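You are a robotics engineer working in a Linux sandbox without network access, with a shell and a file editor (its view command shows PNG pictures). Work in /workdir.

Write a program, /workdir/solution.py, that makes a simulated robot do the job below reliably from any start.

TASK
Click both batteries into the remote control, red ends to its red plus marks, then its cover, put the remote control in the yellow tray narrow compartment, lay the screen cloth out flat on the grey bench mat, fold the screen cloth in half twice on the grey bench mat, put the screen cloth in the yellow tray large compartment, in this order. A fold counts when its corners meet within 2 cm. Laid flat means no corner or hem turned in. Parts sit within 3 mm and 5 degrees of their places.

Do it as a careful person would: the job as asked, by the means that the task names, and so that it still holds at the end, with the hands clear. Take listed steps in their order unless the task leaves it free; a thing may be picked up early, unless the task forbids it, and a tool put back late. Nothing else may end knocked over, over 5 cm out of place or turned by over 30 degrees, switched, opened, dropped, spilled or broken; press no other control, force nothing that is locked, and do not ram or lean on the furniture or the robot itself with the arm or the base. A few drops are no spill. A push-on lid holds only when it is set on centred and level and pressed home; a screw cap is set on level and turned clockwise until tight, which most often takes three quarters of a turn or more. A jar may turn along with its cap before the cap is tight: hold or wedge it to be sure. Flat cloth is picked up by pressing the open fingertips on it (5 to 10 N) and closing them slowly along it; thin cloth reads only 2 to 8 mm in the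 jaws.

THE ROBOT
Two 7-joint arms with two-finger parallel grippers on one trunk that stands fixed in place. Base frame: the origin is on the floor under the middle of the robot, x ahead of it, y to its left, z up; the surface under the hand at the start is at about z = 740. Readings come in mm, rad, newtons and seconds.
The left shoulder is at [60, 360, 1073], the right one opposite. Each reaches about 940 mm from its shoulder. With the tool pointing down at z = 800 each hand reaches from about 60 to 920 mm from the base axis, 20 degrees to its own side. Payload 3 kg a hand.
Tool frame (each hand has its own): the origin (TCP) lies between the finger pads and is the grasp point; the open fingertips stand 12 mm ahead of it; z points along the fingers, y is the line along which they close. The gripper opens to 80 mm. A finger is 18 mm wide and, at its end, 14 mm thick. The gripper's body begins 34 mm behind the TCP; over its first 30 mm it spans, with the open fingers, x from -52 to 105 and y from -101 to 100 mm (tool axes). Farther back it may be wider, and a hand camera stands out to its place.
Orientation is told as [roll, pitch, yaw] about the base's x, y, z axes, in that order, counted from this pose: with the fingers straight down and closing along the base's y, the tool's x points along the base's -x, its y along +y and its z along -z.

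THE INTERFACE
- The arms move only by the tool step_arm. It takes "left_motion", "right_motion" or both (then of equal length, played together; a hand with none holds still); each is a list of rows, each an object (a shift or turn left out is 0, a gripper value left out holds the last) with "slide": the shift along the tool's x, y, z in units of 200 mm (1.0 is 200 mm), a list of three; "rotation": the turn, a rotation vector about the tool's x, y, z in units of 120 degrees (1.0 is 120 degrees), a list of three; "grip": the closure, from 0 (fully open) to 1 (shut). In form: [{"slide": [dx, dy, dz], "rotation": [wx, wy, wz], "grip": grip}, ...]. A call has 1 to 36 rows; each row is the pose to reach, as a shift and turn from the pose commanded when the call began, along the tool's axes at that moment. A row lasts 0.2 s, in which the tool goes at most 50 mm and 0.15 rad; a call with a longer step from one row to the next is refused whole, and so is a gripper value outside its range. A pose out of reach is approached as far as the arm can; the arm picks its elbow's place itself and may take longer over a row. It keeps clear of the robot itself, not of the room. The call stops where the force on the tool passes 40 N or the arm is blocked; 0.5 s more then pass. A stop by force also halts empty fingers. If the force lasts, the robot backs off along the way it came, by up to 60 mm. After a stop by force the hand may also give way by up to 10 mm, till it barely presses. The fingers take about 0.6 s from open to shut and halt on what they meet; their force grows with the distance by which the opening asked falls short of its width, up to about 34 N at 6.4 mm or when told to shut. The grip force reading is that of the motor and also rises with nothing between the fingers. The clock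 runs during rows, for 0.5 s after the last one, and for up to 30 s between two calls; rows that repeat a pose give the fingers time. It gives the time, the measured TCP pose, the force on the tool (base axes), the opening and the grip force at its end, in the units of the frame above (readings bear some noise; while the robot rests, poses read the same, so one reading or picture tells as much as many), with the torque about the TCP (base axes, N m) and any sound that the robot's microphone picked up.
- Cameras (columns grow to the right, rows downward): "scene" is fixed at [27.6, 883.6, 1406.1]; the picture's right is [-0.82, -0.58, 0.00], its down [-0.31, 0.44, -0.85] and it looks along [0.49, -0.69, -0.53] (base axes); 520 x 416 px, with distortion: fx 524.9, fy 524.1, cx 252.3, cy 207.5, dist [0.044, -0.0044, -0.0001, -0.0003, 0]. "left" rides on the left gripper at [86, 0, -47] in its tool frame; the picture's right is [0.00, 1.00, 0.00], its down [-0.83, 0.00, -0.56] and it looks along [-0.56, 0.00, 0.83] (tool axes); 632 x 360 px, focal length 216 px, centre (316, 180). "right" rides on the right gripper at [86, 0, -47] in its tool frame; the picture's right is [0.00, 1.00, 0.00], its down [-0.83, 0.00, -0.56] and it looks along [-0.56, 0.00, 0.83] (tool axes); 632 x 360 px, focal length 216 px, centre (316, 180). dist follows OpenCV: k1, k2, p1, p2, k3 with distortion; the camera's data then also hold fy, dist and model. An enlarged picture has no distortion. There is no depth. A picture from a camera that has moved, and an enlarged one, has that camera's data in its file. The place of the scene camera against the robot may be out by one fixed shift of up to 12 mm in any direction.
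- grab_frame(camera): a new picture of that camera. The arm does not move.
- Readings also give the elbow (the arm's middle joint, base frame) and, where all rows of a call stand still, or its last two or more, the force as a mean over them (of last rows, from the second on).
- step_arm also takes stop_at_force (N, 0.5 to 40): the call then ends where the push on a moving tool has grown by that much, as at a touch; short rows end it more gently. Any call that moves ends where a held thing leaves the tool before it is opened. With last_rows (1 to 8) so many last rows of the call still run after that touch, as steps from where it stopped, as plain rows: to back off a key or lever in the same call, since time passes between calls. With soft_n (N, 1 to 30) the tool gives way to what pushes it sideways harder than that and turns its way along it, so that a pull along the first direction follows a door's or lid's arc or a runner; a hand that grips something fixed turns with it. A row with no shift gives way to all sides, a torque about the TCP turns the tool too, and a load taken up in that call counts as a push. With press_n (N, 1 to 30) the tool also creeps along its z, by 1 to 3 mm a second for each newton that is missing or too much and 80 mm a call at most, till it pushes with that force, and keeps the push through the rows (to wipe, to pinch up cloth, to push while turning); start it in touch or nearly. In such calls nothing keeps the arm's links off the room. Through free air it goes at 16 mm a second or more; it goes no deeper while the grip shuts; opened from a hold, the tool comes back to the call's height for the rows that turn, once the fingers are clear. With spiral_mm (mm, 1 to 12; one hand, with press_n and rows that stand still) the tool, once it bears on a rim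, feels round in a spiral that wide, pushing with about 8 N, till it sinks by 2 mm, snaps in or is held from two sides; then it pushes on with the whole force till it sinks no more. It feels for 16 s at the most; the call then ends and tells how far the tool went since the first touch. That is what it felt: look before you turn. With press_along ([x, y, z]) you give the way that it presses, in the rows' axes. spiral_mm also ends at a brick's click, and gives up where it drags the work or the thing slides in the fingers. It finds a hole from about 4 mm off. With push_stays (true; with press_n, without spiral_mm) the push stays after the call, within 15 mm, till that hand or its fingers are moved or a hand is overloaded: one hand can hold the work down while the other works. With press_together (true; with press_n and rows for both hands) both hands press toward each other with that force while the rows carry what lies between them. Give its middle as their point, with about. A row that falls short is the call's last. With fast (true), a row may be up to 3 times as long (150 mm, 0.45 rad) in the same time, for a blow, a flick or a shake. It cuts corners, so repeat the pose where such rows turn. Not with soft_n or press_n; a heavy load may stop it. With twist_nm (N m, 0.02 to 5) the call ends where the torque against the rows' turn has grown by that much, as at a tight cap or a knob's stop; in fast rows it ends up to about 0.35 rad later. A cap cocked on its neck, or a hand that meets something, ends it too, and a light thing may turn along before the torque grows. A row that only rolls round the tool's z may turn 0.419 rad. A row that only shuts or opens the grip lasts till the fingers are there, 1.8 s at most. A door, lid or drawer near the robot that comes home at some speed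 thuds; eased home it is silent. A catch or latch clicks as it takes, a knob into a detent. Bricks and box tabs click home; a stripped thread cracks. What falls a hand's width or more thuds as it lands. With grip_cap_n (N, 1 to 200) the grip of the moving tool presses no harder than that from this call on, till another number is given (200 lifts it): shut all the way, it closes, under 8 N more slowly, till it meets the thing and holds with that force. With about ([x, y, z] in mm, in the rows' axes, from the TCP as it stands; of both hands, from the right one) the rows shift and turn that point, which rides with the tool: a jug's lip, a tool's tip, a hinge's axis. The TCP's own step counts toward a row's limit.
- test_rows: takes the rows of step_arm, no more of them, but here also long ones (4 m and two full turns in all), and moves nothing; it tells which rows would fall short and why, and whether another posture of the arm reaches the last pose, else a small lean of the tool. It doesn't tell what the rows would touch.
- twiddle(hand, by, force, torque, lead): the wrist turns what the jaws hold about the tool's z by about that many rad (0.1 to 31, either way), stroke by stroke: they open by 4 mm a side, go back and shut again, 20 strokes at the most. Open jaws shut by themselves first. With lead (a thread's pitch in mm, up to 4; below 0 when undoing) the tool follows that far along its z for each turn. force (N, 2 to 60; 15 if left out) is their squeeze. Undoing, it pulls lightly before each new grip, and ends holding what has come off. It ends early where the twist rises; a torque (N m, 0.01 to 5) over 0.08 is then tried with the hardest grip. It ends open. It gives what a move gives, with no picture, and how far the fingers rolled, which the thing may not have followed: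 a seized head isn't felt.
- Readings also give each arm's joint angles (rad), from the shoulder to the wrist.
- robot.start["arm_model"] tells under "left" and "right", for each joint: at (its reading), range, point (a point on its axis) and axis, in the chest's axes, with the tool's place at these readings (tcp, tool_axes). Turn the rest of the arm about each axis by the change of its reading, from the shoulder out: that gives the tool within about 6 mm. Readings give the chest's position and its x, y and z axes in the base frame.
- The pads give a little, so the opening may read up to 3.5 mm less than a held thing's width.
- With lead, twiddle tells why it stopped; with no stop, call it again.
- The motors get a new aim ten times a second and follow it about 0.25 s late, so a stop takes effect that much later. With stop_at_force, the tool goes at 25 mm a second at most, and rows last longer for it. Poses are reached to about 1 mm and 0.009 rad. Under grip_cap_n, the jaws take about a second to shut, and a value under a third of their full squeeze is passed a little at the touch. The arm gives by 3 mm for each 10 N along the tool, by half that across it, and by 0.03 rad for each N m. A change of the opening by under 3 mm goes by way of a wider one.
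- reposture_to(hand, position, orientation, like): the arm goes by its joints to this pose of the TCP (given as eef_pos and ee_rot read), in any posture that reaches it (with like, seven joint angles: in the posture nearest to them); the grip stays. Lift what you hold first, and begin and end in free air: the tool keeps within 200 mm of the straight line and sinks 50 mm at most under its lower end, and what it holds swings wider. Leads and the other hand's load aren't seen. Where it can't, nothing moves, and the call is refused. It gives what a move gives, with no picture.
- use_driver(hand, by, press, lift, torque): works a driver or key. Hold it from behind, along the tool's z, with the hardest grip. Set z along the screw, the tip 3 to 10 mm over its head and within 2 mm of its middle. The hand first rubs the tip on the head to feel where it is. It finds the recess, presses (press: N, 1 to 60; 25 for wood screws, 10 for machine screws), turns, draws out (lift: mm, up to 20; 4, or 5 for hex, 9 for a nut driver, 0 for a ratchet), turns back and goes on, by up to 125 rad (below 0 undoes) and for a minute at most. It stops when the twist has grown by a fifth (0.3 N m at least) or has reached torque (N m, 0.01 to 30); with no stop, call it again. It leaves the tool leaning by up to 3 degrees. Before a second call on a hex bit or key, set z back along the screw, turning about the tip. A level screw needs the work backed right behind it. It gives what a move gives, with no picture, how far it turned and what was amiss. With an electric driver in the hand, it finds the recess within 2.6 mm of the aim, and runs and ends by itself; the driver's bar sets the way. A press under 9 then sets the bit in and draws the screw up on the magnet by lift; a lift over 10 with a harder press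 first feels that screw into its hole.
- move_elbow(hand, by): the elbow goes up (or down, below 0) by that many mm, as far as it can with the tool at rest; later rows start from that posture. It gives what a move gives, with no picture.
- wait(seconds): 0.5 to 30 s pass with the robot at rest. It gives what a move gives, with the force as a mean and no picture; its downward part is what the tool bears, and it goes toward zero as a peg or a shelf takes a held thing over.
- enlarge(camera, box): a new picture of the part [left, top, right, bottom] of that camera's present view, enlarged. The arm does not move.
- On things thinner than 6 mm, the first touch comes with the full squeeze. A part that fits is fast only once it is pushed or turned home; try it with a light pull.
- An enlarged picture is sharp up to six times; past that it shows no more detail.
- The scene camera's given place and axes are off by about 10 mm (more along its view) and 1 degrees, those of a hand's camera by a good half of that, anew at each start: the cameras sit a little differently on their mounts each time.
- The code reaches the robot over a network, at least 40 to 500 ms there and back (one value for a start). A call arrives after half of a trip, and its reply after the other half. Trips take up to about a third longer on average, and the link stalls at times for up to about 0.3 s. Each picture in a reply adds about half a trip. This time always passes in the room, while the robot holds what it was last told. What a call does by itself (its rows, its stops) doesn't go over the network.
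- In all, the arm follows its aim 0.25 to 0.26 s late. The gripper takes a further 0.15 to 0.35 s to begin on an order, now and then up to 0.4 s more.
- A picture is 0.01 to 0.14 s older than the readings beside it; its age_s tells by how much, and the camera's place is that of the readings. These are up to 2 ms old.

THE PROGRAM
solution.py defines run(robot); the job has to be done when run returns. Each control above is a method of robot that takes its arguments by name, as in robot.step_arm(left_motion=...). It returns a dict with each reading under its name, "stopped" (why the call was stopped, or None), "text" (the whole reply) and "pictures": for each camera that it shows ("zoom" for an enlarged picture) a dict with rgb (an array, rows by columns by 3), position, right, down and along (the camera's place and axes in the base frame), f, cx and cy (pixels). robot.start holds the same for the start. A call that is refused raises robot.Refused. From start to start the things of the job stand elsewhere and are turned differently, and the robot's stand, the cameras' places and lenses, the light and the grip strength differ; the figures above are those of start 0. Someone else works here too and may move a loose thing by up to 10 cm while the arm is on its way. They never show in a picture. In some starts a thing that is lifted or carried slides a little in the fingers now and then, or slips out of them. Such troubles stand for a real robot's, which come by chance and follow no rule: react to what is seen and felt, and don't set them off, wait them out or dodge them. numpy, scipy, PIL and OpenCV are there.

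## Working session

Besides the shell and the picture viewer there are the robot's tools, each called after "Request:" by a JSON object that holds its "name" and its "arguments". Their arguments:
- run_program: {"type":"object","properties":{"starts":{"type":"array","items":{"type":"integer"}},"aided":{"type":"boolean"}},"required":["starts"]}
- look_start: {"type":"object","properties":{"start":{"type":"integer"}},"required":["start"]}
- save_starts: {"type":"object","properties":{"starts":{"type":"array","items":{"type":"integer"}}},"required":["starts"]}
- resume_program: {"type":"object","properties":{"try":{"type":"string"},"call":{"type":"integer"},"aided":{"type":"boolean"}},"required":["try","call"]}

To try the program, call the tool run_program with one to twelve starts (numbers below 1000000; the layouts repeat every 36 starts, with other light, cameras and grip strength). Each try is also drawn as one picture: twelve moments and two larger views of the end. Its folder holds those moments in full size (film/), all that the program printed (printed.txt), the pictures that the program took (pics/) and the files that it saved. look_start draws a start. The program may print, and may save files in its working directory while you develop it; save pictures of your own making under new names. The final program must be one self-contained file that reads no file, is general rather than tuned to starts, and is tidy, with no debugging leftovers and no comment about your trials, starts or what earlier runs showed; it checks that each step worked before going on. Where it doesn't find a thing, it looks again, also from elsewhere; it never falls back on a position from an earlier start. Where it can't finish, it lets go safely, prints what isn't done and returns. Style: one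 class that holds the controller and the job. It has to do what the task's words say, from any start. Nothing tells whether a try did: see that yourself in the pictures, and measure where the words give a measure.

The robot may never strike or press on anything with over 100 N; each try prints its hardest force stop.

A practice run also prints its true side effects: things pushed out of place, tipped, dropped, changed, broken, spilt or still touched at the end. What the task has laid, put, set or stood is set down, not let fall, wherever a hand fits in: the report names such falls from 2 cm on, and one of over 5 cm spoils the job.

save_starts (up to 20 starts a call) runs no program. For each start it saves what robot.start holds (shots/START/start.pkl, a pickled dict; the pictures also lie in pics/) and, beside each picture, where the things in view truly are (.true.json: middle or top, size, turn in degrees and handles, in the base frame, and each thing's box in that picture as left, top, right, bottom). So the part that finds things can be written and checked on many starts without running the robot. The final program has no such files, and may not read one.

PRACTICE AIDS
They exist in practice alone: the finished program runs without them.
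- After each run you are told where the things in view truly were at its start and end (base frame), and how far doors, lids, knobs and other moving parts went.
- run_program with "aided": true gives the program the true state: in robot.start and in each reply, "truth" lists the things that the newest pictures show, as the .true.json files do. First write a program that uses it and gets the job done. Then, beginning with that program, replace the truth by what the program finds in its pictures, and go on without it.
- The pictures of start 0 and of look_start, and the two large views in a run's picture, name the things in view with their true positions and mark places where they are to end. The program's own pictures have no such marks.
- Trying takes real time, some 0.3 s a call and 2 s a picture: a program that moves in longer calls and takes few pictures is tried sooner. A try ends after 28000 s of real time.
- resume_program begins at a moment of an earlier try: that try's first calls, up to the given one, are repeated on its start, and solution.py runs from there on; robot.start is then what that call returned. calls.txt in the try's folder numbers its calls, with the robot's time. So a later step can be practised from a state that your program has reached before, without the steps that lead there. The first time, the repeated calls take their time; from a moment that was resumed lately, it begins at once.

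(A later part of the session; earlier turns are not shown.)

```bash
cd /workdir && cat src/e_cloth.py && cat dev/v4.py && cat dev/build.sh
```

```text
    # ---- the cloth ----

    def see_cloth(self, reach=215):
        """Looks at the cloth from above, till all of it is near the middle of the view."""
        elsewhere = [self.mat.centre + [0, shift] for shift in (0, -220, 220)]
        for _ in range(8):
            guess = self.cloth
            view = self.view_of("left", np.r_[guess.centre, TABLE], 1.85 * reach, reach, wrap(guess.yaw, 0, np.pi / 2))
            whole = self.find_cloth(view)
            if whole and np.linalg.norm(whole.centre - guess.centre) < 60:
                self.cloth = whole
                return whole
            reach = max(reach, 215)
            rough = whole or self.spot(view, "orange", TABLE)
            if not rough and not elsewhere:
                break
            self.cloth = rough or box(elsewhere.pop(0), 0, TABLE)
        raise Unfinished("the cloth is not to be found")

    def cloth_site(self, board):
        """Where the flat cloth has the most room, and how much."""
        places = (self.mat.centre + grid(70, 300, 5)).reshape(-1, 2)
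        square = wrap(self.tray.yaw, 0, np.pi / 2)
        best = []
        for yaw in np.radians(np.arange(-24, 25, 2)):
            site = box(places, yaw, TABLE, np.full(2, CLOTH_SIDE))
            corners = places[:, None] + turn(CORNERS * (CLOTH_SIDE / 2 - 15), yaw)
            spans = np.linalg.norm(corners - [SHOULDER[hand][:2] for hand in HANDS * 2], axis=-1)
            room = np.min([gap_between(site, self.tray), gap_between(site, board), margin_within(site, self.mat) + 10,
                           spans.min(1) - REACH[0] - 25, REACH[1] + 15 - spans.max(1)], 0)
            scores = np.minimum(room, 25) - 0.03 * np.linalg.norm(places - self.cloth.centre, axis=1) - 5 * abs(yaw - square)
            best.append((scores.max(), room[scores.argmax()], box(places[scores.argmax()], yaw, TABLE, site.size)))
        return max(best, key=lambda option: option[0])[1:]

    def side_by_side(self, places, z, yaw):
        """Poses for the left and the right hand, with their cameras turned outward."""
        return {hand: pose(place, z, yaw + side * np.pi / 2) for hand, place, side in zip(HANDS, places, (-1, 1))}

    def drag(self, tools, ends):
        """Presses the shut fingertips on the cloth and draws them along to their ends."""
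        self.travel({hand: raised(tool, 30) for hand, tool in tools.items()}, opening=0)
        self.move({hand: raised(tool, 3) for hand, tool in tools.items()}, step=12, stop_at_force=6)
        self.jaws(list(tools), [0] * 3, press_n=4)
        self.move({hand: np.r_[ends[hand], self.aim[hand][2:]] for hand in tools}, step=15, press_n=4)
        self.move({hand: raised(self.aim[hand], 50) for hand in tools})

    def is_flat(self, cloth, yaw):
        """Whether the cloth lies free and shows its full size every way."""
        spans = [np.linalg.norm(edge_of(cloth, start, way) - edge_of(cloth, start, way + np.pi))
                 for way in (yaw, yaw + np.pi / 2)
                 for start in cloth.centre + np.outer(np.linspace(-0.35, 0.35, 7) * cloth.size[1], heading(way + np.pi / 2))]
        return (cloth.area > 0.93 * CLOTH_SIDE ** 2 and min(spans) > CLOTH_SIDE - 20
                and min(gap_between(cloth, thing) for thing in (self.tray, self.board)) > -2)

    def lay_flat(self, site):
        """Pulls the far and then the near corners outward, till the cloth is flat."""
        for pull in range(9):
            cloth = self.see_cloth()
            tips = tips_of(cloth, site.yaw)
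            yaw = angle_of(tips[:2].sum(0) - tips[2:].sum(0))
            if pull % 2 == 0 and self.is_flat(cloth, yaw):
                return cloth
            tips = tips_of(cloth, yaw)
            edge, beyond = (slice(2, 4), 0) if pull % 2 else (slice(0, 2), 10)
            inward = (tips.mean(0) - tips) / np.linalg.norm(tips.mean(0) - tips, axis=1, keepdims=True)
            ends = site.centre + turn(CORNERS * (CLOTH_SIDE / 2 - 15) + [beyond, 0], site.yaw)
            self.drag(self.side_by_side((tips + 28 * inward)[edge], CLOTH_TOUCH, site.yaw), dict(zip(HANDS, ends[edge])))
            self.cloth = site
        raise Unfinished("the cloth does not lie flat")

    def press_on(self, tools, opening, force):
        """Presses the open fingertips on the cloth."""
        self.move({hand: raised(tool, 25) for hand, tool in tools.items()})
        self.move({hand: [raised(tool, 25), raised(tool, 15), raised(tool, 6)] for hand, tool in tools.items()}, step=12, opening=opening)
        self.jaws(list(tools), [opening] * 4, press_n=force, grip_cap_n=30)

    def shut(self, hands, **options):
        """Shuts the nearly closed jaws on the cloth between them, and gives the hands that have got none."""
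        weak = hands
        for attempt in range(3):
            if attempt:
                self.jaws(weak, [max(map(self.opening, weak)) + 7], **options)
            self.jaws(weak, [0] * 6, **options)
            weak = [hand for hand in hands if self.reading[hand + "_grip_force"] < 15 and self.opening(hand) > 1.2]
            if not weak:
                break
        return [hand for hand in hands if self.opening(hand) <= 1.2]

    def pinch(self, tools, force):
        """Gathers a pleat in each hand; a hand that gets none tries again, wider and harder. Tells whether all hold."""
        self.travel({hand: raised(tool, 35) for hand, tool in tools.items()}, opening=50)
        for more in (0, 4, 8):
            width = 50 + 2 * more
            self.press_on(tools, width, force + more)
            self.jaws(list(tools), np.arange(width - 8, 8, -8), press_n=force + more)
            tools = {hand: tools[hand] for hand in self.shut(list(tools), press_n=force + more)}
            if not tools:
                return True
        return False

    def take_up(self, tools, force):
        """Pinches the cloth at two points of its fold line and lifts them a little. Tells whether both hands hold."""
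        self.park(HANDS)
        held = self.pinch(tools, force)
        self.move({hand: pose(tool, 785, tool[5]) for hand, tool in tools.items()}, step=15)
        return held and min(map(self.opening, HANDS)) > 1.2

    def lay_down(self, tools, path):
        """Takes the held fold line along a path of shifts and heights, and lets go of it."""
        for shift, z in path:
            self.move({hand: pose(tool[:2] + shift, z, tool[5]) for hand, tool in tools.items()}, step=30 if z > 880 else 20)
        self.jaws(HANDS, [40, 40])
        self.move({hand: raised(self.aim[hand], 80) for hand in HANDS})

    def double(self, tools, way):
        """Hangs the cloth by its fold line, and lays it down with that line leading along `way`."""
        self.lay_down(tools, [(ahead * way, z) for ahead, z in ((0, 840), (-100, 930), (-100, 900), (-40, 865), (75, 762))])

    def first_fold(self, cloth):
        """Folds the flat cloth into a strip that runs away from the robot, with its hems on the right."""
        tips = tips_of(cloth, wrap(cloth.yaw, 0, np.pi / 2))
        far, near = tips[:2].mean(0), tips[2:].mean(0)
        yaw, middle = angle_of(far - near), (far + near) / 2
        tools = {hand: pose(middle + side * (CLOTH_SIDE / 2 - 18) * heading(yaw), CLOTH_TOUCH, yaw)
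                 for hand, side in zip(HANDS, (1, -1))}
        self.take_up(tools, 10)
        self.double(tools, heading(yaw + np.pi / 2))

    def bare_margin(self, cloth, hem, yaw):
        """How far the lower layer sticks out at this point of its hem: the upper layer's edge casts a shadow."""
        view = self.picture("left", np.r_[hem + 20 * heading(yaw + np.pi / 2), cloth.z], 70)
        band = hem + turn(grid(40, 30, 0.5) + [0, 30], yaw)
        inside = cv2.erode(np.uint8(coloured(view, "orange")), np.ones((5, 5)))
        shades = self.sample(view, np.where(inside, view.tones.brightness, np.nan), band, cloth.z)
        rises = np.nan_to_num(shades[4:] / shades[:-4] - 1).mean(1)
        return 1 + rises.argmax() / 2 if rises.max() > 0.015 else 0.0

    def hem_reach(self, yaw):
        """How far the hem lies out on the mat behind and ahead of the right hand, which holds it."""
        view, band = self.picture("right"), grid(190, 25, 1.0) + [0, 25]
        along = band[self.sample(view, coloured(view, "orange"), self.aim["right"][:2] + turn(band, yaw), TABLE + 2) > 0.5][:, 0]
        return np.sort(along)[[3, -4]]

    def stretch(self, strip):
        """Draws the two ends of the strip back out to where they lay."""
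        cloth, yaw = self.see_cloth(), wrap(strip.yaw, 0, np.pi)
        for hand, way in zip(HANDS, (yaw, yaw + np.pi)):
            start = edge_of(cloth, strip.centre, way) - 25 * heading(way)
            self.drag({hand: pose(start, CLOTH_TOUCH, yaw)}, {hand: strip.centre + (CLOTH_SIDE / 2 - 20) * heading(way)})

    def second_fold(self, cloth):
        """Folds the strip into a square. The right hand takes the lower layer alone, which carries the upper one."""
        tips = tips_of(cloth, wrap(cloth.yaw, 0, np.pi))
        yaw = angle_of(tips[1] - tips[3])
        along, across = heading(yaw), heading(yaw + np.pi / 2)
        spine = edge_of(cloth, (tips[0] + tips[2]) / 2 + V["spine"] * along - 40 * across, yaw + np.pi / 2)
        hem = edge_of(cloth, (tips[1] + tips[3]) / 2 + V["hem"] * along + 40 * across, yaw - np.pi / 2)
        inset = np.clip(self.bare_margin(cloth, hem, yaw) - 11, -5, 8)
        tools = self.side_by_side([spine - 2 * across, hem + inset * across], CLOTH_TOUCH, yaw)
        self.take_up(tools, 8)
        self.tent(self.hem_reach(yaw), yaw)
        if V["undo"]:
            self.lay_down(tools, [(0, 762)])
            self.stretch(cloth)
        else:
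            self.double(tools, -along)

    def straddle(self, cloth, lead):
        """Where the open fingers stand either side of the corner at that angle, and how far that is from its tip."""
        out, aside = turn(cloth.outline - cloth.centre, -lead).T
        depth = next(depth for depth in range(40, 0, -1) if np.ptp(aside[out > out.max() - depth]) < 71)
        span = aside[out > out.max() - depth]
        return cloth.centre + turn([out.max() - depth + 9, (span.min() + span.max()) / 2], lead), depth - 9

    def clamp(self, cloth, lead):
        """Closes the left fingers, just clear of the mat, on the four loose corners. Gives how far they are from the tips."""
        place, depth = self.straddle(cloth, lead)
        tool = pose(place, TABLE + TIP, self.wrist_yaw("left", place, lead, np.pi))
        self.travel({"left": raised(tool, 35)}, opening=78)
        self.press_on({"left": tool}, 78, 5)
        self.move({"left": raised(self.aim["left"], GIVE * self.reading["left_wrist_force"][2] + 1.4)})
        self.jaws(["left"], np.arange(68, 8, -10))
        self.shut(["left"])
        return depth

    def smooth(self, lead):
        """Lets go of the corner, and flattens the ridge that the fingers have left in it."""
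        grip = self.aim["left"].copy()
        self.jaws(["left"], [16, 28, 40, 44, 44])
        self.move({"left": raised(grip, 50)}, step=15)
        self.peek("free", lead)
        ahead, start, end = V["pat"]
        tool = pose(grip[:2] + ahead * heading(lead), grip[2] - 6, grip[5])
        self.move({"left": [raised(tool, 56)] * 4}, opening=start)
        self.move({"left": raised(tool, 2)}, step=10, stop_at_force=4)
        self.jaws(["left"], np.linspace(start, end, 4), press_n=3)
        self.move({"left": raised(tool, 50)}, step=15)
        self.peek("pat", lead)

    def square_up(self, cloth, lead):
        """Squeezes the four loose corners together, and lets the layers settle under them."""
        self.clamp(cloth, lead)
        self.move({"left": raised(self.aim["left"], 5)})
        self.smooth(lead)

    def carry_cloth(self, cloth, lead):
        """Hangs the cloth by its four loose corners, and lays it along a diagonal of the large compartment."""
        def merit(end):
            places = goal.centre + np.outer([20, 95], heading(end))
            wrist = min(self.wrist_margin(hand, place, grip[5] + end - lead) for place in places)
            return min(self.reach_margin(hand, places), 200 * wrist - 20, 40) - abs(wrap(end - lead))

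        hand, goal = "left", self.in_tray(LARGE)
        depth = self.clamp(cloth, lead)
        grip = self.aim[hand].copy()
        end = max(goal.yaw + np.pi / 4 + np.arange(4) * np.pi / 2, key=merit)
        rest = goal.centre + (113 - depth) * heading(end)
        yaw = self.wrist_yaw(hand, rest, grip[5] + end - lead)
        self.move({hand: [pose(grip[:2] - back * heading(lead), z, grip[5]) for back, z in ((0, 780), (50, 880), (70, 935))]}, step=20)
        self.move({hand: [pose(rest - back * heading(end), z, yaw) for back, z in ((70, 935), (70, 870), (0, 763))]}, step=18)
        self.smooth(end)
        self.cloth = goal

    def fold_cloth(self):
        site = self.make_room()
        self.first_fold(self.lay_flat(site))
        for V["undo"], V["hem"] in ((1, V["first"]), (0, 6)):
            strip = self.see_cloth()
            self.second_fold(strip)
        self.lead = wrap(strip.yaw, 0, np.pi) - np.pi / 4
        cloth = self.see_cloth(140)
        self.square_up(cloth, wrap(cloth.yaw + np.pi / 4, self.lead, np.pi / 2))

    def stow_cloth(self):
        self.see_tray()
        cloth = self.see_cloth(140)
        self.carry_cloth(cloth, wrap(cloth.yaw + np.pi / 4, self.lead, np.pi / 2))
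        self.see_cloth(140)
v = N // 36 % 12
V = dict(txt=0, spine=8, first=[1, 6, 11][v % 3], pat=[(-10, 6, 36), (-18, 10, 42)][v // 3 % 2])
def tent(j, reach, yaw):
    K = corners(j)[[0, 3, 2, 1]]; print('  tent', V['hem'], reach, turn(K[:, :2] - j.aim['right'][:2], -yaw)[:, 0].round().astype(int), [j.opening(h) for h in HANDS])
Job.tent = tent
def peek(j, tag, lead):
    t = j.measured('left'); scene(j, np.r_[t[:2] - 70 * heading(lead), 770], 170); K = corners(j)[[0, 3, 2, 1]]; c = j.robot.truth['screen cloth'][0]
    g = lambda K: round(max(np.linalg.norm(a - b) for a in K for b in K))
    print('  peek', len(j.robot.log) - 1, tag, ' '.join('(%d %d %d)' % tuple(k) for k in np.round(np.c_[turn(K[:, :2] - K[:, :2].mean(0), -lead), K[:, 2] - K[:, 2].min()])), '%d/%d' % (g(K[:, :2]), g(K)), 'top', int(c['top_z']), c['lies_open'])
Job.peek = peek
trace('square_up', before=lambda j, *a: gaps(j, 'q') or j.peek('q0', a[1]))
def run(robot):
    j = Job(Rec(robot)); print('V', V)
    for step in (j.survey, j.fold_cloth, j.stow_cloth):
        try: step()
        except Unfinished as e: print('NOT DONE', e)
    j.withdraw()
#!/bin/bash
# build.sh tN : experiment build; all prints go to log.txt, only lines starting with '!' are printed
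cd /workdir; { cat src/*.py dev/rec.py dev/cx.py; cat <<'P'
import builtins, os
def print(*a, **k):
    s = ' '.join(str(x) for x in a); open('log.txt', 'a').write(s + '\n')
    if s.startswith(('! tray', 'DONE', 'NOT DONE', 'real', 'The job', 'Stopped')): builtins.print(s)
N = int(os.getcwd().split('start')[-1].split('/')[0]) if 'start' in os.getcwd() else 0
P
for f in "$@"; do cat dev/$f.py; done; } > solution.py; python3 -m py_compile solution.py
```

Request:
{"name": "run_program", "arguments": {"starts": [4783,4823,4830,4863,4902,4943,4984,5021,5059,5100,5137,5175], "aided": true}}

```text
start 4783: the program ran to its end; ended at 398 s after 194 calls; force stops 4, the hardest at 40 N; side effects: none; picture: runs/068_start4783/film.png
truly, at the start (base frame, mm): remote control middle [446.0, -407.0, 761.0], turned -122.0 degrees; battery middle [360.0, -424.0, 755.0], turned -122.0 degrees; battery middle [329.0, -404.0, 755.0], turned 58.0 degrees; battery cover middle [404.0, -321.0, 757.0], turned -128.0 degrees; yellow tray narrow compartment top [628.0, 348.0, 744.0], turned -70.0 degrees; screen cloth middle [531.0, -23.0, 753.0], its own corners [[419.0, -133.0, 741.0], [629.0, -123.0, 741.0], [636.0, 75.0, 744.0], [418.0, 70.0, 742.0]], 44% lying open; grey bench mat top [480.0, 10.0, 740.0], turned 0.0 degrees; yellow tray large compartment top [485.0, 295.0, 744.0], turned -70.0 degrees; remote board middle [411.0, -385.0, 745.0], turned 148.0 degrees; red loom middle [570.0, -536.0, 743.0]; red plug middle [547.0, -618.0, 745.0], turned -85.0 degrees; red plug middle [593.0, -618.0, 745.0], turned -95.0 degrees; yellow loom middle [670.0, -536.0, 743.0]; yellow tray middle [526.0, 310.0, 752.0], turned -70.0 degrees
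truly, at the end (base frame, mm): remote control middle [446.0, -407.0, 761.0], turned -122.0 degrees; battery middle [360.0, -424.0, 755.0], turned -122.0 degrees; battery middle [329.0, -404.0, 755.0], turned 58.0 degrees; battery cover middle [404.0, -321.0, 757.0], turned -128.0 degrees; yellow tray narrow compartment top [628.0, 348.0, 744.0], turned -70.0 degrees; screen cloth middle [487.0, 288.0, 754.0], its own corners [[579.0, 223.0, 745.0], [573.0, 236.0, 753.0], [572.0, 238.0, 751.0], [573.0, 236.0, 748.0]], 24% lying open; grey bench mat top [480.0, 10.0, 740.0], turned 0.0 degrees; yellow tray large compartment top [485.0, 295.0, 744.0], turned -70.0 degrees; cartridge fuse middle [550.0, 600.0, 764.0], turned -90.0 degrees; pilot bulb middle [550.0, 510.0, 765.0], turned -90.0 degrees; red plug middle [547.0, -618.0, 745.0], turned -85.0 degrees; control knob middle [595.0, 600.0, 756.0], turned -70.0 degrees; red loom middle [570.0, -536.0, 743.0]; control knob middle [597.0, 555.0, 756.0], turned -125.0 degrees; red plug middle [593.0, -618.0, 745.0], turned -95.0 degrees; control knob middle [595.0, 510.0, 756.0], turned -40.0 degrees
! tray (9 -7) (-2 2) (-4 3) (-2 2) max 17 [164. 155.]

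start 4823: the program ran to its end; ended at 348 s after 183 calls; force stops 0; side effects: none; picture: runs/068_start4823/film.png
truly, at the start (base frame, mm): remote control middle [456.0, -308.0, 761.0], turned -165.0 degrees; battery middle [381.0, -260.0, 755.0], turned -165.0 degrees; battery middle [372.0, -225.0, 755.0], turned 15.0 degrees; battery cover middle [483.0, -216.0, 757.0], turned -171.0 degrees; yellow tray narrow compartment top [591.0, 453.0, 744.0], turned -87.0 degrees; screen cloth middle [539.0, 72.0, 753.0], its own corners [[446.0, -55.0, 741.0], [652.0, -11.0, 741.0], [627.0, 186.0, 744.0], [413.0, 145.0, 742.0]], 43% lying open; grey bench mat top [480.0, 111.0, 740.0], turned 0.0 degrees; yellow tray large compartment top [438.0, 446.0, 744.0], turned -87.0 degrees; remote board middle [445.0, -267.0, 745.0], turned 105.0 degrees; red loom middle [570.0, -436.0, 743.0]; red plug middle [547.0, -518.0, 745.0], turned -85.0 degrees; red plug middle [593.0, -518.0, 745.0], turned -95.0 degrees; yellow loom middle [670.0, -436.0, 743.0]; yellow plug middle [647.0, -518.0, 745.0], turned -76.0 degrees; yellow plug middle [693.0, -518.0, 745.0], turned -109.0 degrees; yellow tray middle [482.0, 448.0, 752.0], turned -87.0 degrees
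truly, at the end (base frame, mm): remote control middle [456.0, -308.0, 761.0], turned -165.0 degrees; battery middle [381.0, -260.0, 755.0], turned -165.0 degrees; battery middle [372.0, -225.0, 755.0], turned 15.0 degrees; battery cover middle [483.0, -216.0, 757.0], turned -171.0 degrees; yellow tray narrow compartment top [591.0, 453.0, 744.0], turned -87.0 degrees; screen cloth middle [444.0, 437.0, 755.0], its own corners [[518.0, 368.0, 746.0], [521.0, 366.0, 753.0], [521.0, 368.0, 749.0], [509.0, 384.0, 748.0]], 24% lying open; grey bench mat top [480.0, 111.0, 740.0], turned 0.0 degrees; yellow tray large compartment top [437.0, 446.0, 744.0], turned -87.0 degrees; pilot bulb middle [550.0, 610.0, 765.0], turned -90.0 degrees; cartridge fuse middle [550.0, 700.0, 764.0], turned -90.0 degrees; red plug middle [547.0, -518.0, 745.0], turned -85.0 degrees; yellow tray middle [482.0, 448.0, 752.0], turned -87.0 degrees; control knob middle [595.0, 610.0, 756.0], turned -40.0 degrees; control knob middle [597.0, 655.0, 756.0], turned -125.0 degrees; control knob middle [595.0, 700.0, 756.0], turned -70.0 degrees; red plug middle [593.0, -518.0, 745.0], turned -95.0 degrees
! tray (3 -2) (-15 4) (5 0) (6 -2) max 22 [161. 156.]

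start 4830: the program ran to its end; ended at 392 s after 193 calls; force stops 0; side effects: none; picture: runs/068_start4830/film.png
truly, at the start (base frame, mm): remote control middle [396.0, -265.0, 761.0], turned 91.0 degrees; battery middle [460.0, -205.0, 755.0], turned 91.0 degrees; battery middle [496.0, -204.0, 755.0], turned -89.0 degrees; battery cover middle [478.0, -315.0, 757.0], turned 85.0 degrees; yellow tray narrow compartment top [565.0, 399.0, 744.0], turned -105.0 degrees; screen cloth middle [483.0, 176.0, 753.0], its own corners [[363.0, 74.0, 741.0], [574.0, 70.0, 741.0], [595.0, 266.0, 743.0], [377.0, 276.0, 742.0]], 43% lying open; grey bench mat top [480.0, 160.0, 740.0], turned 0.0 degrees; yellow tray large compartment top [417.0, 439.0, 744.0], turned -105.0 degrees; remote board middle [438.0, -265.0, 745.0], turned 1.0 degrees; red loom middle [570.0, -386.0, 743.0]; yellow loom middle [670.0, -386.0, 743.0]; red plug middle [547.0, -468.0, 745.0], turned -85.0 degrees; red plug middle [593.0, -468.0, 745.0], turned -95.0 degrees; yellow plug middle [647.0, -468.0, 745.0], turned -76.0 degrees; yellow plug middle [693.0, -468.0, 745.0], turned -109.0 degrees
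truly, at the end (base frame, mm): remote control middle [396.0, -265.0, 761.0], turned 91.0 degrees; battery middle [460.0, -205.0, 755.0], turned 91.0 degrees; battery middle [496.0, -204.0, 755.0], turned -89.0 degrees; battery cover middle [478.0, -315.0, 757.0], turned 85.0 degrees; yellow tray narrow compartment top [565.0, 399.0, 744.0], turned -105.0 degrees; screen cloth middle [427.0, 441.0, 757.0], its own corners [[486.0, 367.0, 745.0], [494.0, 355.0, 745.0], [488.0, 358.0, 745.0], [468.0, 371.0, 746.0]], 22% lying open; grey bench mat top [480.0, 160.0, 740.0], turned 0.0 degrees; yellow tray large compartment top [417.0, 439.0, 744.0], turned -105.0 degrees; pilot bulb middle [550.0, 660.0, 765.0], turned -90.0 degrees; yellow tray middle [460.0, 428.0, 752.0], turned -105.0 degrees; cartridge fuse middle [550.0, 750.0, 764.0], turned -90.0 degrees; control knob middle [595.0, 660.0, 756.0], turned -40.0 degrees; red plug middle [547.0, -468.0, 745.0], turned -85.0 degrees; control knob middle [597.0, 705.0, 756.0], turned -125.0 degrees; control knob middle [595.0, 750.0, 756.0], turned -70.0 degrees; red plug middle [593.0, -468.0, 745.0], turned -95.0 degrees
! tray (-3 4) (-16 -9) (6 1) (12 4) max 31 [164. 150.]

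start 4863: the program ran to its end; ended at 403 s after 188 calls; force stops 1, the hardest at 40 N; side effects: none; picture: runs/068_start4863/film.png
truly, at the start (base frame, mm): remote control middle [483.0, -230.0, 761.0], turned -173.0 degrees; battery middle [416.0, -173.0, 755.0], turned -173.0 degrees; battery middle [412.0, -137.0, 755.0], turned 7.0 degrees; battery cover middle [523.0, -142.0, 757.0], turned -179.0 degrees; yellow tray narrow compartment top [622.0, 398.0, 744.0], turned -90.0 degrees; screen cloth middle [527.0, 87.0, 753.0], its own corners [[438.0, -42.0, 741.0], [642.0, 8.0, 741.0], [612.0, 203.0, 744.0], [399.0, 156.0, 742.0]], 43% lying open; grey bench mat top [480.0, 111.0, 740.0], turned 0.0 degrees; yellow tray large compartment top [468.0, 398.0, 744.0], turned -90.0 degrees; remote board middle [478.0, -188.0, 745.0], turned 97.0 degrees; red loom middle [570.0, -436.0, 743.0]; red plug middle [547.0, -518.0, 745.0], turned -85.0 degrees; red plug middle [593.0, -518.0, 745.0], turned -95.0 degrees; yellow loom middle [670.0, -436.0, 743.0]; yellow plug middle [647.0, -518.0, 745.0], turned -76.0 degrees; yellow tray middle [513.0, 398.0, 752.0], turned -90.0 degrees; yellow plug middle [693.0, -518.0, 745.0], turned -109.0 degrees
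truly, at the end (base frame, mm): remote control middle [483.0, -230.0, 761.0], turned -173.0 degrees; battery middle [416.0, -173.0, 755.0], turned -173.0 degrees; battery middle [412.0, -137.0, 755.0], turned 7.0 degrees; battery cover middle [523.0, -142.0, 757.0], turned -179.0 degrees; yellow tray narrow compartment top [622.0, 398.0, 744.0], turned -90.0 degrees; screen cloth middle [475.0, 396.0, 753.0], its own corners [[546.0, 311.0, 745.0], [545.0, 326.0, 755.0], [547.0, 327.0, 749.0], [548.0, 324.0, 746.0]], 23% lying open; grey bench mat top [480.0, 111.0, 740.0], turned 0.0 degrees; yellow tray large compartment top [468.0, 398.0, 744.0], turned -90.0 degrees; pilot bulb middle [550.0, 610.0, 765.0], turned -90.0 degrees; cartridge fuse middle [550.0, 700.0, 764.0], turned -90.0 degrees; red plug middle [547.0, -518.0, 745.0], turned -85.0 degrees; control knob middle [595.0, 610.0, 756.0], turned -40.0 degrees; control knob middle [597.0, 655.0, 756.0], turned -125.0 degrees; control knob middle [595.0, 700.0, 756.0], turned -70.0 degrees; red plug middle [593.0, -518.0, 745.0], turned -95.0 degrees; smoothing capacitor middle [647.0, 685.0, 778.0], turned -90.0 degrees
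! tray (7 -8) (0 2) (-3 4) (-4 2) max 16 [159. 157.]

start 4902: the program ran to its end; ended at 398 s after 189 calls; force stops 0; side effects: none; picture: runs/068_start4902/film.png
truly, at the start (base frame, mm): remote control middle [396.0, -265.0, 761.0], turned 91.0 degrees; battery middle [460.0, -205.0, 755.0], turned 91.0 degrees; battery middle [496.0, -204.0, 755.0], turned -89.0 degrees; battery cover middle [478.0, -315.0, 757.0], turned 85.0 degrees; yellow tray narrow compartment top [565.0, 399.0, 744.0], turned -105.0 degrees; screen cloth middle [483.0, 176.0, 753.0], its own corners [[363.0, 74.0, 741.0], [574.0, 70.0, 741.0], [595.0, 266.0, 743.0], [377.0, 276.0, 742.0]], 43% lying open; grey bench mat top [480.0, 160.0, 740.0], turned 0.0 degrees; yellow tray large compartment top [417.0, 439.0, 744.0], turned -105.0 degrees; red loom middle [570.0, -386.0, 743.0]; yellow loom middle [670.0, -386.0, 743.0]; red plug middle [547.0, -468.0, 745.0], turned -85.0 degrees; red plug middle [593.0, -468.0, 745.0], turned -95.0 degrees; remote board middle [438.0, -265.0, 745.0], turned 1.0 degrees; yellow plug middle [647.0, -468.0, 745.0], turned -76.0 degrees; yellow plug middle [693.0, -468.0, 745.0], turned -109.0 degrees; yellow tray middle [460.0, 428.0, 752.0], turned -105.0 degrees
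truly, at the end (base frame, mm): remote control middle [396.0, -265.0, 761.0], turned 91.0 degrees; battery middle [460.0, -205.0, 755.0], turned 91.0 degrees; battery middle [496.0, -204.0, 755.0], turned -89.0 degrees; battery cover middle [478.0, -315.0, 757.0], turned 85.0 degrees; yellow tray narrow compartment top [565.0, 399.0, 744.0], turned -105.0 degrees; screen cloth middle [430.0, 443.0, 755.0], its own corners [[473.0, 345.0, 754.0], [454.0, 364.0, 754.0], [468.0, 354.0, 754.0], [475.0, 352.0, 750.0]], 24% lying open; grey bench mat top [480.0, 160.0, 740.0], turned 0.0 degrees; yellow tray large compartment top [417.0, 439.0, 744.0], turned -105.0 degrees; pilot bulb middle [550.0, 660.0, 765.0], turned -90.0 degrees; yellow tray middle [460.0, 428.0, 752.0], turned -105.0 degrees; cartridge fuse middle [550.0, 750.0, 764.0], turned -90.0 degrees; control knob middle [595.0, 660.0, 756.0], turned -40.0 degrees; red plug middle [547.0, -468.0, 745.0], turned -85.0 degrees; control knob middle [597.0, 705.0, 756.0], turned -125.0 degrees; red plug middle [593.0, -468.0, 745.0], turned -95.0 degrees; control knob middle [595.0, 750.0, 756.0], turned -70.0 degrees
! tray (10 1) (5 6) (0 1) (-15 -8) max 27 [158. 156.]

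start 4943: the program ran to its end; ended at 318 s after 178 calls; force stops 0; side effects: none; picture: runs/068_start4943/film.png
truly, at the start (base frame, mm): remote control middle [374.0, -143.0, 761.0], turned -8.0 degrees; battery middle [425.0, -215.0, 755.0], turned -8.0 degrees; battery middle [420.0, -250.0, 755.0], turned 172.0 degrees; battery cover middle [313.0, -217.0, 757.0], turned -14.0 degrees; yellow tray narrow compartment top [600.0, 436.0, 744.0], turned -86.0 degrees; screen cloth middle [495.0, 66.0, 753.0], its own corners [[377.0, -38.0, 741.0], [588.0, -39.0, 741.0], [605.0, 158.0, 744.0], [387.0, 164.0, 742.0]], 43% lying open; grey bench mat top [480.0, 111.0, 740.0], turned 0.0 degrees; yellow tray large compartment top [447.0, 425.0, 744.0], turned -86.0 degrees; red loom middle [570.0, -436.0, 743.0]; yellow loom middle [670.0, -436.0, 743.0]; red plug middle [593.0, -518.0, 745.0], turned -95.0 degrees; red plug middle [547.0, -518.0, 745.0], turned -85.0 degrees; yellow plug middle [647.0, -518.0, 745.0], turned -76.0 degrees; yellow plug middle [693.0, -518.0, 745.0], turned -109.0 degrees; remote board middle [368.0, -184.0, 745.0], turned -98.0 degrees; yellow tray middle [491.0, 428.0, 752.0], turned -86.0 degrees
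truly, at the end (base frame, mm): remote control middle [374.0, -143.0, 761.0], turned -8.0 degrees; battery middle [425.0, -215.0, 755.0], turned -8.0 degrees; battery middle [420.0, -250.0, 755.0], turned 172.0 degrees; battery cover middle [313.0, -217.0, 757.0], turned -14.0 degrees; yellow tray narrow compartment top [600.0, 436.0, 744.0], turned -86.0 degrees; screen cloth middle [454.0, 427.0, 752.0], its own corners [[554.0, 377.0, 745.0], [543.0, 377.0, 753.0], [547.0, 386.0, 749.0], [549.0, 378.0, 747.0]], 25% lying open; grey bench mat top [480.0, 111.0, 740.0], turned 0.0 degrees; yellow tray large compartment top [447.0, 425.0, 744.0], turned -86.0 degrees; pilot bulb middle [550.0, 610.0, 765.0], turned -90.0 degrees; cartridge fuse middle [550.0, 700.0, 764.0], turned -90.0 degrees; red plug middle [547.0, -518.0, 745.0], turned -85.0 degrees; control knob middle [595.0, 610.0, 756.0], turned -40.0 degrees; control knob middle [597.0, 655.0, 756.0], turned -125.0 degrees; yellow tray middle [491.0, 428.0, 752.0], turned -86.0 degrees; control knob middle [595.0, 700.0, 756.0], turned -70.0 degrees; red plug middle [593.0, -518.0, 745.0], turned -95.0 degrees
! tray (6 1) (1 -1) (-4 5) (-3 -5) max 11 [163. 164.]

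start 4984: the program ran to its end; ended at 371 s after 188 calls; force stops 0; side effects: none; picture: runs/068_start4984/film.png
truly, at the start (base frame, mm): remote control middle [453.0, -298.0, 761.0], turned -89.0 degrees; battery middle [389.0, -359.0, 755.0], turned -89.0 degrees; battery middle [353.0, -360.0, 755.0], turned 91.0 degrees; battery cover middle [370.0, -249.0, 757.0], turned -95.0 degrees; yellow tray narrow compartment top [642.0, 380.0, 744.0], turned -102.0 degrees; screen cloth middle [537.0, 122.0, 753.0], its own corners [[411.0, 29.0, 741.0], [620.0, 9.0, 741.0], [655.0, 204.0, 743.0], [439.0, 229.0, 742.0]], 43% lying open; grey bench mat top [480.0, 111.0, 740.0], turned 0.0 degrees; yellow tray large compartment top [492.0, 413.0, 744.0], turned -102.0 degrees; remote board middle [411.0, -299.0, 745.0], turned -179.0 degrees; red loom middle [570.0, -436.0, 743.0]; red plug middle [547.0, -518.0, 745.0], turned -85.0 degrees; yellow loom middle [670.0, -436.0, 743.0]; red plug middle [593.0, -518.0, 745.0], turned -95.0 degrees; yellow plug middle [647.0, -518.0, 745.0], turned -76.0 degrees; yellow plug middle [693.0, -518.0, 745.0], turned -109.0 degrees
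truly, at the end (base frame, mm): remote control middle [453.0, -298.0, 761.0], turned -89.0 degrees; battery middle [389.0, -359.0, 755.0], turned -89.0 degrees; battery middle [353.0, -360.0, 755.0], turned 91.0 degrees; battery cover middle [370.0, -249.0, 757.0], turned -95.0 degrees; yellow tray narrow compartment top [642.0, 380.0, 744.0], turned -102.0 degrees; screen cloth middle [505.0, 409.0, 751.0], its own corners [[576.0, 330.0, 745.0], [568.0, 326.0, 749.0], [578.0, 346.0, 750.0], [577.0, 342.0, 749.0]], 25% lying open; grey bench mat top [480.0, 111.0, 740.0], turned 0.0 degrees; yellow tray large compartment top [492.0, 413.0, 744.0], turned -102.0 degrees; pilot bulb middle [550.0, 610.0, 765.0], turned -90.0 degrees; cartridge fuse middle [550.0, 700.0, 764.0], turned -90.0 degrees; red plug middle [547.0, -518.0, 745.0], turned -85.0 degrees; control knob middle [595.0, 610.0, 756.0], turned -40.0 degrees; control knob middle [597.0, 655.0, 756.0], turned -125.0 degrees; control knob middle [595.0, 700.0, 756.0], turned -70.0 degrees; red plug middle [593.0, -518.0, 745.0], turned -95.0 degrees; smoothing capacitor middle [647.0, 685.0, 778.0], turned -90.0 degrees
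! tray (6 -2) (-4 5) (-6 8) (4 -11) max 22 [166. 152.]

start 5021: the program ran to its end; ended at 419 s after 213 calls; force stops 0; side effects: none; picture: runs/068_start5021/film.png
truly, at the start (base frame, mm): remote control middle [503.0, -124.0, 761.0], turned 12.0 degrees; battery middle [576.0, -175.0, 755.0], turned 12.0 degrees; battery middle [583.0, -210.0, 755.0], turned -168.0 degrees; battery cover middle [471.0, -214.0, 757.0], turned 6.0 degrees; yellow tray narrow compartment top [573.0, 455.0, 744.0], turned -108.0 degrees; screen cloth middle [520.0, 158.0, 753.0], its own corners [[434.0, 27.0, 741.0], [637.0, 82.0, 741.0], [602.0, 276.0, 744.0], [390.0, 224.0, 742.0]], 43% lying open; grey bench mat top [480.0, 210.0, 740.0], turned 0.0 degrees; yellow tray large compartment top [427.0, 501.0, 744.0], turned -108.0 degrees; remote board middle [512.0, -165.0, 745.0], turned -78.0 degrees; red loom middle [570.0, -336.0, 743.0]; yellow loom middle [670.0, -336.0, 743.0]; red plug middle [547.0, -418.0, 745.0], turned -85.0 degrees; red plug middle [593.0, -418.0, 745.0], turned -95.0 degrees; yellow plug middle [647.0, -418.0, 745.0], turned -76.0 degrees; yellow plug middle [693.0, -418.0, 745.0], turned -109.0 degrees; yellow tray middle [469.0, 488.0, 752.0], turned -108.0 degrees
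truly, at the end (base frame, mm): remote control middle [503.0, -124.0, 761.0], turned 12.0 degrees; battery middle [576.0, -175.0, 755.0], turned 12.0 degrees; battery middle [583.0, -210.0, 755.0], turned -168.0 degrees; battery cover middle [471.0, -214.0, 757.0], turned 6.0 degrees; yellow tray narrow compartment top [573.0, 455.0, 744.0], turned -108.0 degrees; screen cloth middle [429.0, 496.0, 753.0], its own corners [[454.0, 400.0, 745.0], [450.0, 398.0, 754.0], [455.0, 394.0, 749.0], [453.0, 396.0, 746.0]], 25% lying open; grey bench mat top [480.0, 210.0, 740.0], turned 0.0 degrees; yellow tray large compartment top [427.0, 501.0, 744.0], turned -108.0 degrees; yellow tray middle [469.0, 488.0, 752.0], turned -108.0 degrees; pilot bulb middle [550.0, 710.0, 765.0], turned -90.0 degrees; control knob middle [595.0, 710.0, 756.0], turned -40.0 degrees; red plug middle [547.0, -418.0, 745.0], turned -85.0 degrees; control knob middle [597.0, 755.0, 756.0], turned -125.0 degrees; fuse cap middle [647.0, 720.0, 761.0], turned -90.0 degrees; red plug middle [593.0, -418.0, 745.0], turned -95.0 degrees; control knob middle [595.0, 800.0, 756.0], turned -70.0 degrees
! tray (-3 2) (1 0) (3 1) (-2 -3) max 6 [161. 157.]

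start 5059: the program ran to its end; ended at 372 s after 184 calls; force stops 1, the hardest at 40 N; side effects: none; picture: runs/068_start5059/film.png
truly, at the start (base frame, mm): remote control middle [487.0, -283.0, 761.0], turned 162.0 degrees; battery middle [451.0, -203.0, 755.0], turned 162.0 degrees; battery middle [462.0, -169.0, 755.0], turned -18.0 degrees; battery cover middle [560.0, -221.0, 757.0], turned 156.0 degrees; yellow tray narrow compartment top [640.0, 424.0, 744.0], turned -73.0 degrees; screen cloth middle [456.0, 85.0, 753.0], its own corners [[388.0, -57.0, 741.0], [583.0, 24.0, 741.0], [522.0, 212.0, 743.0], [319.0, 133.0, 742.0]], 43% lying open; grey bench mat top [480.0, 111.0, 740.0], turned 0.0 degrees; yellow tray large compartment top [493.0, 378.0, 744.0], turned -73.0 degrees; remote board middle [500.0, -243.0, 745.0], turned 72.0 degrees; red loom middle [570.0, -436.0, 743.0]; yellow tray middle [536.0, 391.0, 752.0], turned -73.0 degrees; yellow loom middle [670.0, -436.0, 743.0]; red plug middle [547.0, -518.0, 745.0], turned -85.0 degrees; red plug middle [593.0, -518.0, 745.0], turned -95.0 degrees
truly, at the end (base frame, mm): remote control middle [487.0, -283.0, 761.0], turned 162.0 degrees; battery middle [451.0, -203.0, 755.0], turned 162.0 degrees; battery middle [462.0, -169.0, 755.0], turned -18.0 degrees; battery cover middle [560.0, -221.0, 757.0], turned 156.0 degrees; yellow tray narrow compartment top [640.0, 424.0, 744.0], turned -73.0 degrees; screen cloth middle [504.0, 384.0, 751.0], its own corners [[598.0, 331.0, 745.0], [600.0, 336.0, 749.0], [598.0, 337.0, 748.0], [596.0, 340.0, 746.0]], 27% lying open; grey bench mat top [480.0, 111.0, 740.0], turned 0.0 degrees; yellow tray large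 compartment top [493.0, 378.0, 744.0], turned -73.0 degrees; pilot bulb middle [550.0, 610.0, 765.0], turned -90.0 degrees; cartridge fuse middle [550.0, 700.0, 764.0], turned -90.0 degrees; red plug middle [547.0, -518.0, 745.0], turned -85.0 degrees; control knob middle [595.0, 610.0, 756.0], turned -40.0 degrees; control knob middle [597.0, 655.0, 756.0], turned -125.0 degrees; control knob middle [595.0, 700.0, 756.0], turned -70.0 degrees; red plug middle [593.0, -518.0, 745.0], turned -95.0 degrees; smoothing capacitor middle [647.0, 685.0, 778.0], turned -90.0 degrees
! tray (2 -4) (-4 3) (0 1) (2 1) max 9 [167. 162.]

start 5100: the program ran to its end; ended at 316 s after 176 calls; force stops 1, the hardest at 40 N; side effects: none; picture: runs/068_start5100/film.png
truly, at the start (base frame, mm): remote control middle [476.0, -255.0, 761.0], turned -164.0 degrees; battery middle [400.0, -210.0, 755.0], turned -164.0 degrees; battery middle [390.0, -175.0, 755.0], turned 16.0 degrees; battery cover middle [501.0, -162.0, 757.0], turned -170.0 degrees; yellow tray narrow compartment top [651.0, 422.0, 744.0], turned -82.0 degrees; screen cloth middle [471.0, 96.0, 753.0], its own corners [[372.0, -26.0, 741.0], [580.0, 7.0, 741.0], [565.0, 205.0, 743.0], [349.0, 175.0, 742.0]], 43% lying open; grey bench mat top [480.0, 111.0, 740.0], turned 0.0 degrees; yellow tray large compartment top [499.0, 400.0, 744.0], turned -82.0 degrees; red loom middle [570.0, -436.0, 743.0]; yellow loom middle [670.0, -436.0, 743.0]; red plug middle [547.0, -518.0, 745.0], turned -85.0 degrees; red plug middle [593.0, -518.0, 745.0], turned -95.0 degrees; yellow plug middle [647.0, -518.0, 745.0], turned -76.0 degrees; yellow plug middle [693.0, -518.0, 745.0], turned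 -109.0 degrees; remote board middle [464.0, -215.0, 745.0], turned 106.0 degrees; yellow tray middle [544.0, 406.0, 752.0], turned -82.0 degrees
truly, at the end (base frame, mm): remote control middle [476.0, -255.0, 761.0], turned -164.0 degrees; battery middle [400.0, -210.0, 755.0], turned -164.0 degrees; battery middle [390.0, -175.0, 755.0], turned 16.0 degrees; battery cover middle [501.0, -162.0, 757.0], turned -170.0 degrees; yellow tray narrow compartment top [651.0, 422.0, 744.0], turned -82.0 degrees; screen cloth middle [511.0, 402.0, 755.0], its own corners [[590.0, 331.0, 745.0], [593.0, 344.0, 752.0], [592.0, 345.0, 750.0], [591.0, 347.0, 748.0]], 23% lying open; grey bench mat top [480.0, 111.0, 740.0], turned 0.0 degrees; yellow tray large compartment top [499.0, 400.0, 744.0], turned -82.0 degrees; pilot bulb middle [550.0, 610.0, 765.0], turned -90.0 degrees; cartridge fuse middle [550.0, 700.0, 764.0], turned -90.0 degrees; red plug middle [547.0, -518.0, 745.0], turned -85.0 degrees; control knob middle [595.0, 610.0, 756.0], turned -40.0 degrees; control knob middle [597.0, 655.0, 756.0], turned -125.0 degrees; control knob middle [595.0, 700.0, 756.0], turned -70.0 degrees; red plug middle [593.0, -518.0, 745.0], turned -95.0 degrees; smoothing capacitor middle [647.0, 685.0, 778.0], turned -90.0 degrees
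! tray (5 -10) (-3 4) (-1 3) (0 3) max 16 [164. 154.]

start 5137: the program ran to its end; ended at 313 s after 178 calls; force stops 0; side effects: none; picture: runs/068_start5137/film.png
truly, at the start (base frame, mm): remote control middle [434.0, -270.0, 761.0], turned 153.0 degrees; battery middle [410.0, -185.0, 755.0], turned 153.0 degrees; battery middle [426.0, -153.0, 755.0], turned -27.0 degrees; battery cover middle [516.0, -219.0, 757.0], turned 147.0 degrees; yellow tray narrow compartment top [562.0, 429.0, 744.0], turned -83.0 degrees; screen cloth middle [503.0, 58.0, 753.0], its own corners [[430.0, -82.0, 741.0], [627.0, -7.0, 741.0], [572.0, 183.0, 744.0], [367.0, 110.0, 742.0]], 43% lying open; grey bench mat top [480.0, 111.0, 740.0], turned 0.0 degrees; yellow tray large compartment top [410.0, 409.0, 744.0], turned -83.0 degrees; red loom middle [570.0, -436.0, 743.0]; remote board middle [453.0, -232.0, 745.0], turned 63.0 degrees; yellow loom middle [670.0, -436.0, 743.0]; red plug middle [593.0, -518.0, 745.0], turned -95.0 degrees; red plug middle [547.0, -518.0, 745.0], turned -85.0 degrees; yellow plug middle [647.0, -518.0, 745.0], turned -76.0 degrees; yellow plug middle [693.0, -518.0, 745.0], turned -109.0 degrees
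truly, at the end (base frame, mm): remote control middle [434.0, -270.0, 761.0], turned 153.0 degrees; battery middle [410.0, -185.0, 755.0], turned 153.0 degrees; battery middle [426.0, -153.0, 755.0], turned -27.0 degrees; battery cover middle [516.0, -219.0, 757.0], turned 147.0 degrees; yellow tray narrow compartment top [562.0, 429.0, 744.0], turned -83.0 degrees; screen cloth middle [418.0, 402.0, 755.0], its own corners [[479.0, 319.0, 745.0], [492.0, 327.0, 757.0], [491.0, 331.0, 746.0], [489.0, 332.0, 745.0]], 24% lying open; grey bench mat top [480.0, 111.0, 740.0], turned 0.0 degrees; yellow tray large compartment top [410.0, 409.0, 744.0], turned -83.0 degrees; pilot bulb middle [550.0, 610.0, 765.0], turned -90.0 degrees; cartridge fuse middle [550.0, 700.0, 764.0], turned -90.0 degrees; red plug middle [547.0, -518.0, 745.0], turned -85.0 degrees; control knob middle [595.0, 610.0, 756.0], turned -40.0 degrees; control knob middle [597.0, 655.0, 756.0], turned -125.0 degrees; yellow tray middle [454.0, 415.0, 752.0], turned -83.0 degrees; control knob middle [595.0, 700.0, 756.0], turned -70.0 degrees; red plug middle [593.0, -518.0, 745.0], turned -95.0 degrees
! tray (0 -12) (-3 4) (-1 5) (3 3) max 17 [163. 158.]

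start 5175: the program ran to its end; ended at 317 s after 189 calls; force stops 0; side effects: none; picture: runs/068_start5175/film.png
truly, at the start (base frame, mm): remote control middle [380.0, -349.0, 761.0], turned 174.0 degrees; battery middle [327.0, -279.0, 755.0], turned 174.0 degrees; battery cover middle [439.0, -273.0, 757.0], turned 168.0 degrees; yellow tray narrow compartment top [678.0, 380.0, 744.0], turned -88.0 degrees; screen cloth middle [538.0, 107.0, 753.0], its own corners [[428.0, -6.0, 741.0], [638.0, 8.0, 741.0], [641.0, 206.0, 744.0], [423.0, 196.0, 742.0]], 42% lying open; grey bench mat top [480.0, 111.0, 740.0], turned 0.0 degrees; yellow tray large compartment top [524.0, 375.0, 744.0], turned -88.0 degrees; red loom middle [570.0, -436.0, 743.0]; yellow loom middle [670.0, -436.0, 743.0]; red plug middle [593.0, -518.0, 745.0], turned -95.0 degrees; red plug middle [547.0, -518.0, 745.0], turned -85.0 degrees; yellow plug middle [647.0, -518.0, 745.0], turned -76.0 degrees; yellow plug middle [693.0, -518.0, 745.0], turned -109.0 degrees; yellow tray middle [569.0, 376.0, 752.0], turned -88.0 degrees; remote board middle [384.0, -308.0, 745.0], turned 84.0 degrees
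truly, at the end (base frame, mm): remote control middle [380.0, -349.0, 761.0], turned 174.0 degrees; battery middle [327.0, -279.0, 755.0], turned 174.0 degrees; battery middle [331.0, -243.0, 755.0], turned -6.0 degrees; battery cover middle [439.0, -273.0, 757.0], turned 168.0 degrees; yellow tray narrow compartment top [678.0, 380.0, 744.0], turned -88.0 degrees; screen cloth middle [531.0, 371.0, 754.0], its own corners [[591.0, 283.0, 745.0], [611.0, 309.0, 749.0], [601.0, 309.0, 747.0], [603.0, 295.0, 748.0]], 26% lying open; grey bench mat top [480.0, 111.0, 740.0], turned 0.0 degrees; yellow tray large compartment top [524.0, 375.0, 744.0], turned -88.0 degrees; pilot bulb middle [550.0, 610.0, 765.0], turned -90.0 degrees; cartridge fuse middle [550.0, 700.0, 764.0], turned -90.0 degrees; red plug middle [547.0, -518.0, 745.0], turned -85.0 degrees; control knob middle [595.0, 610.0, 756.0], turned -40.0 degrees; control knob middle [597.0, 655.0, 756.0], turned -125.0 degrees; control knob middle [595.0, 700.0, 756.0], turned -70.0 degrees; red plug middle [593.0, -518.0, 745.0], turned -95.0 degrees; smoothing capacitor middle [647.0, 685.0, 778.0], turned -90.0 degrees
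! tray (2 -19) (4 -2) (-7 7) (1 14) max 33 [163. 156.]
```

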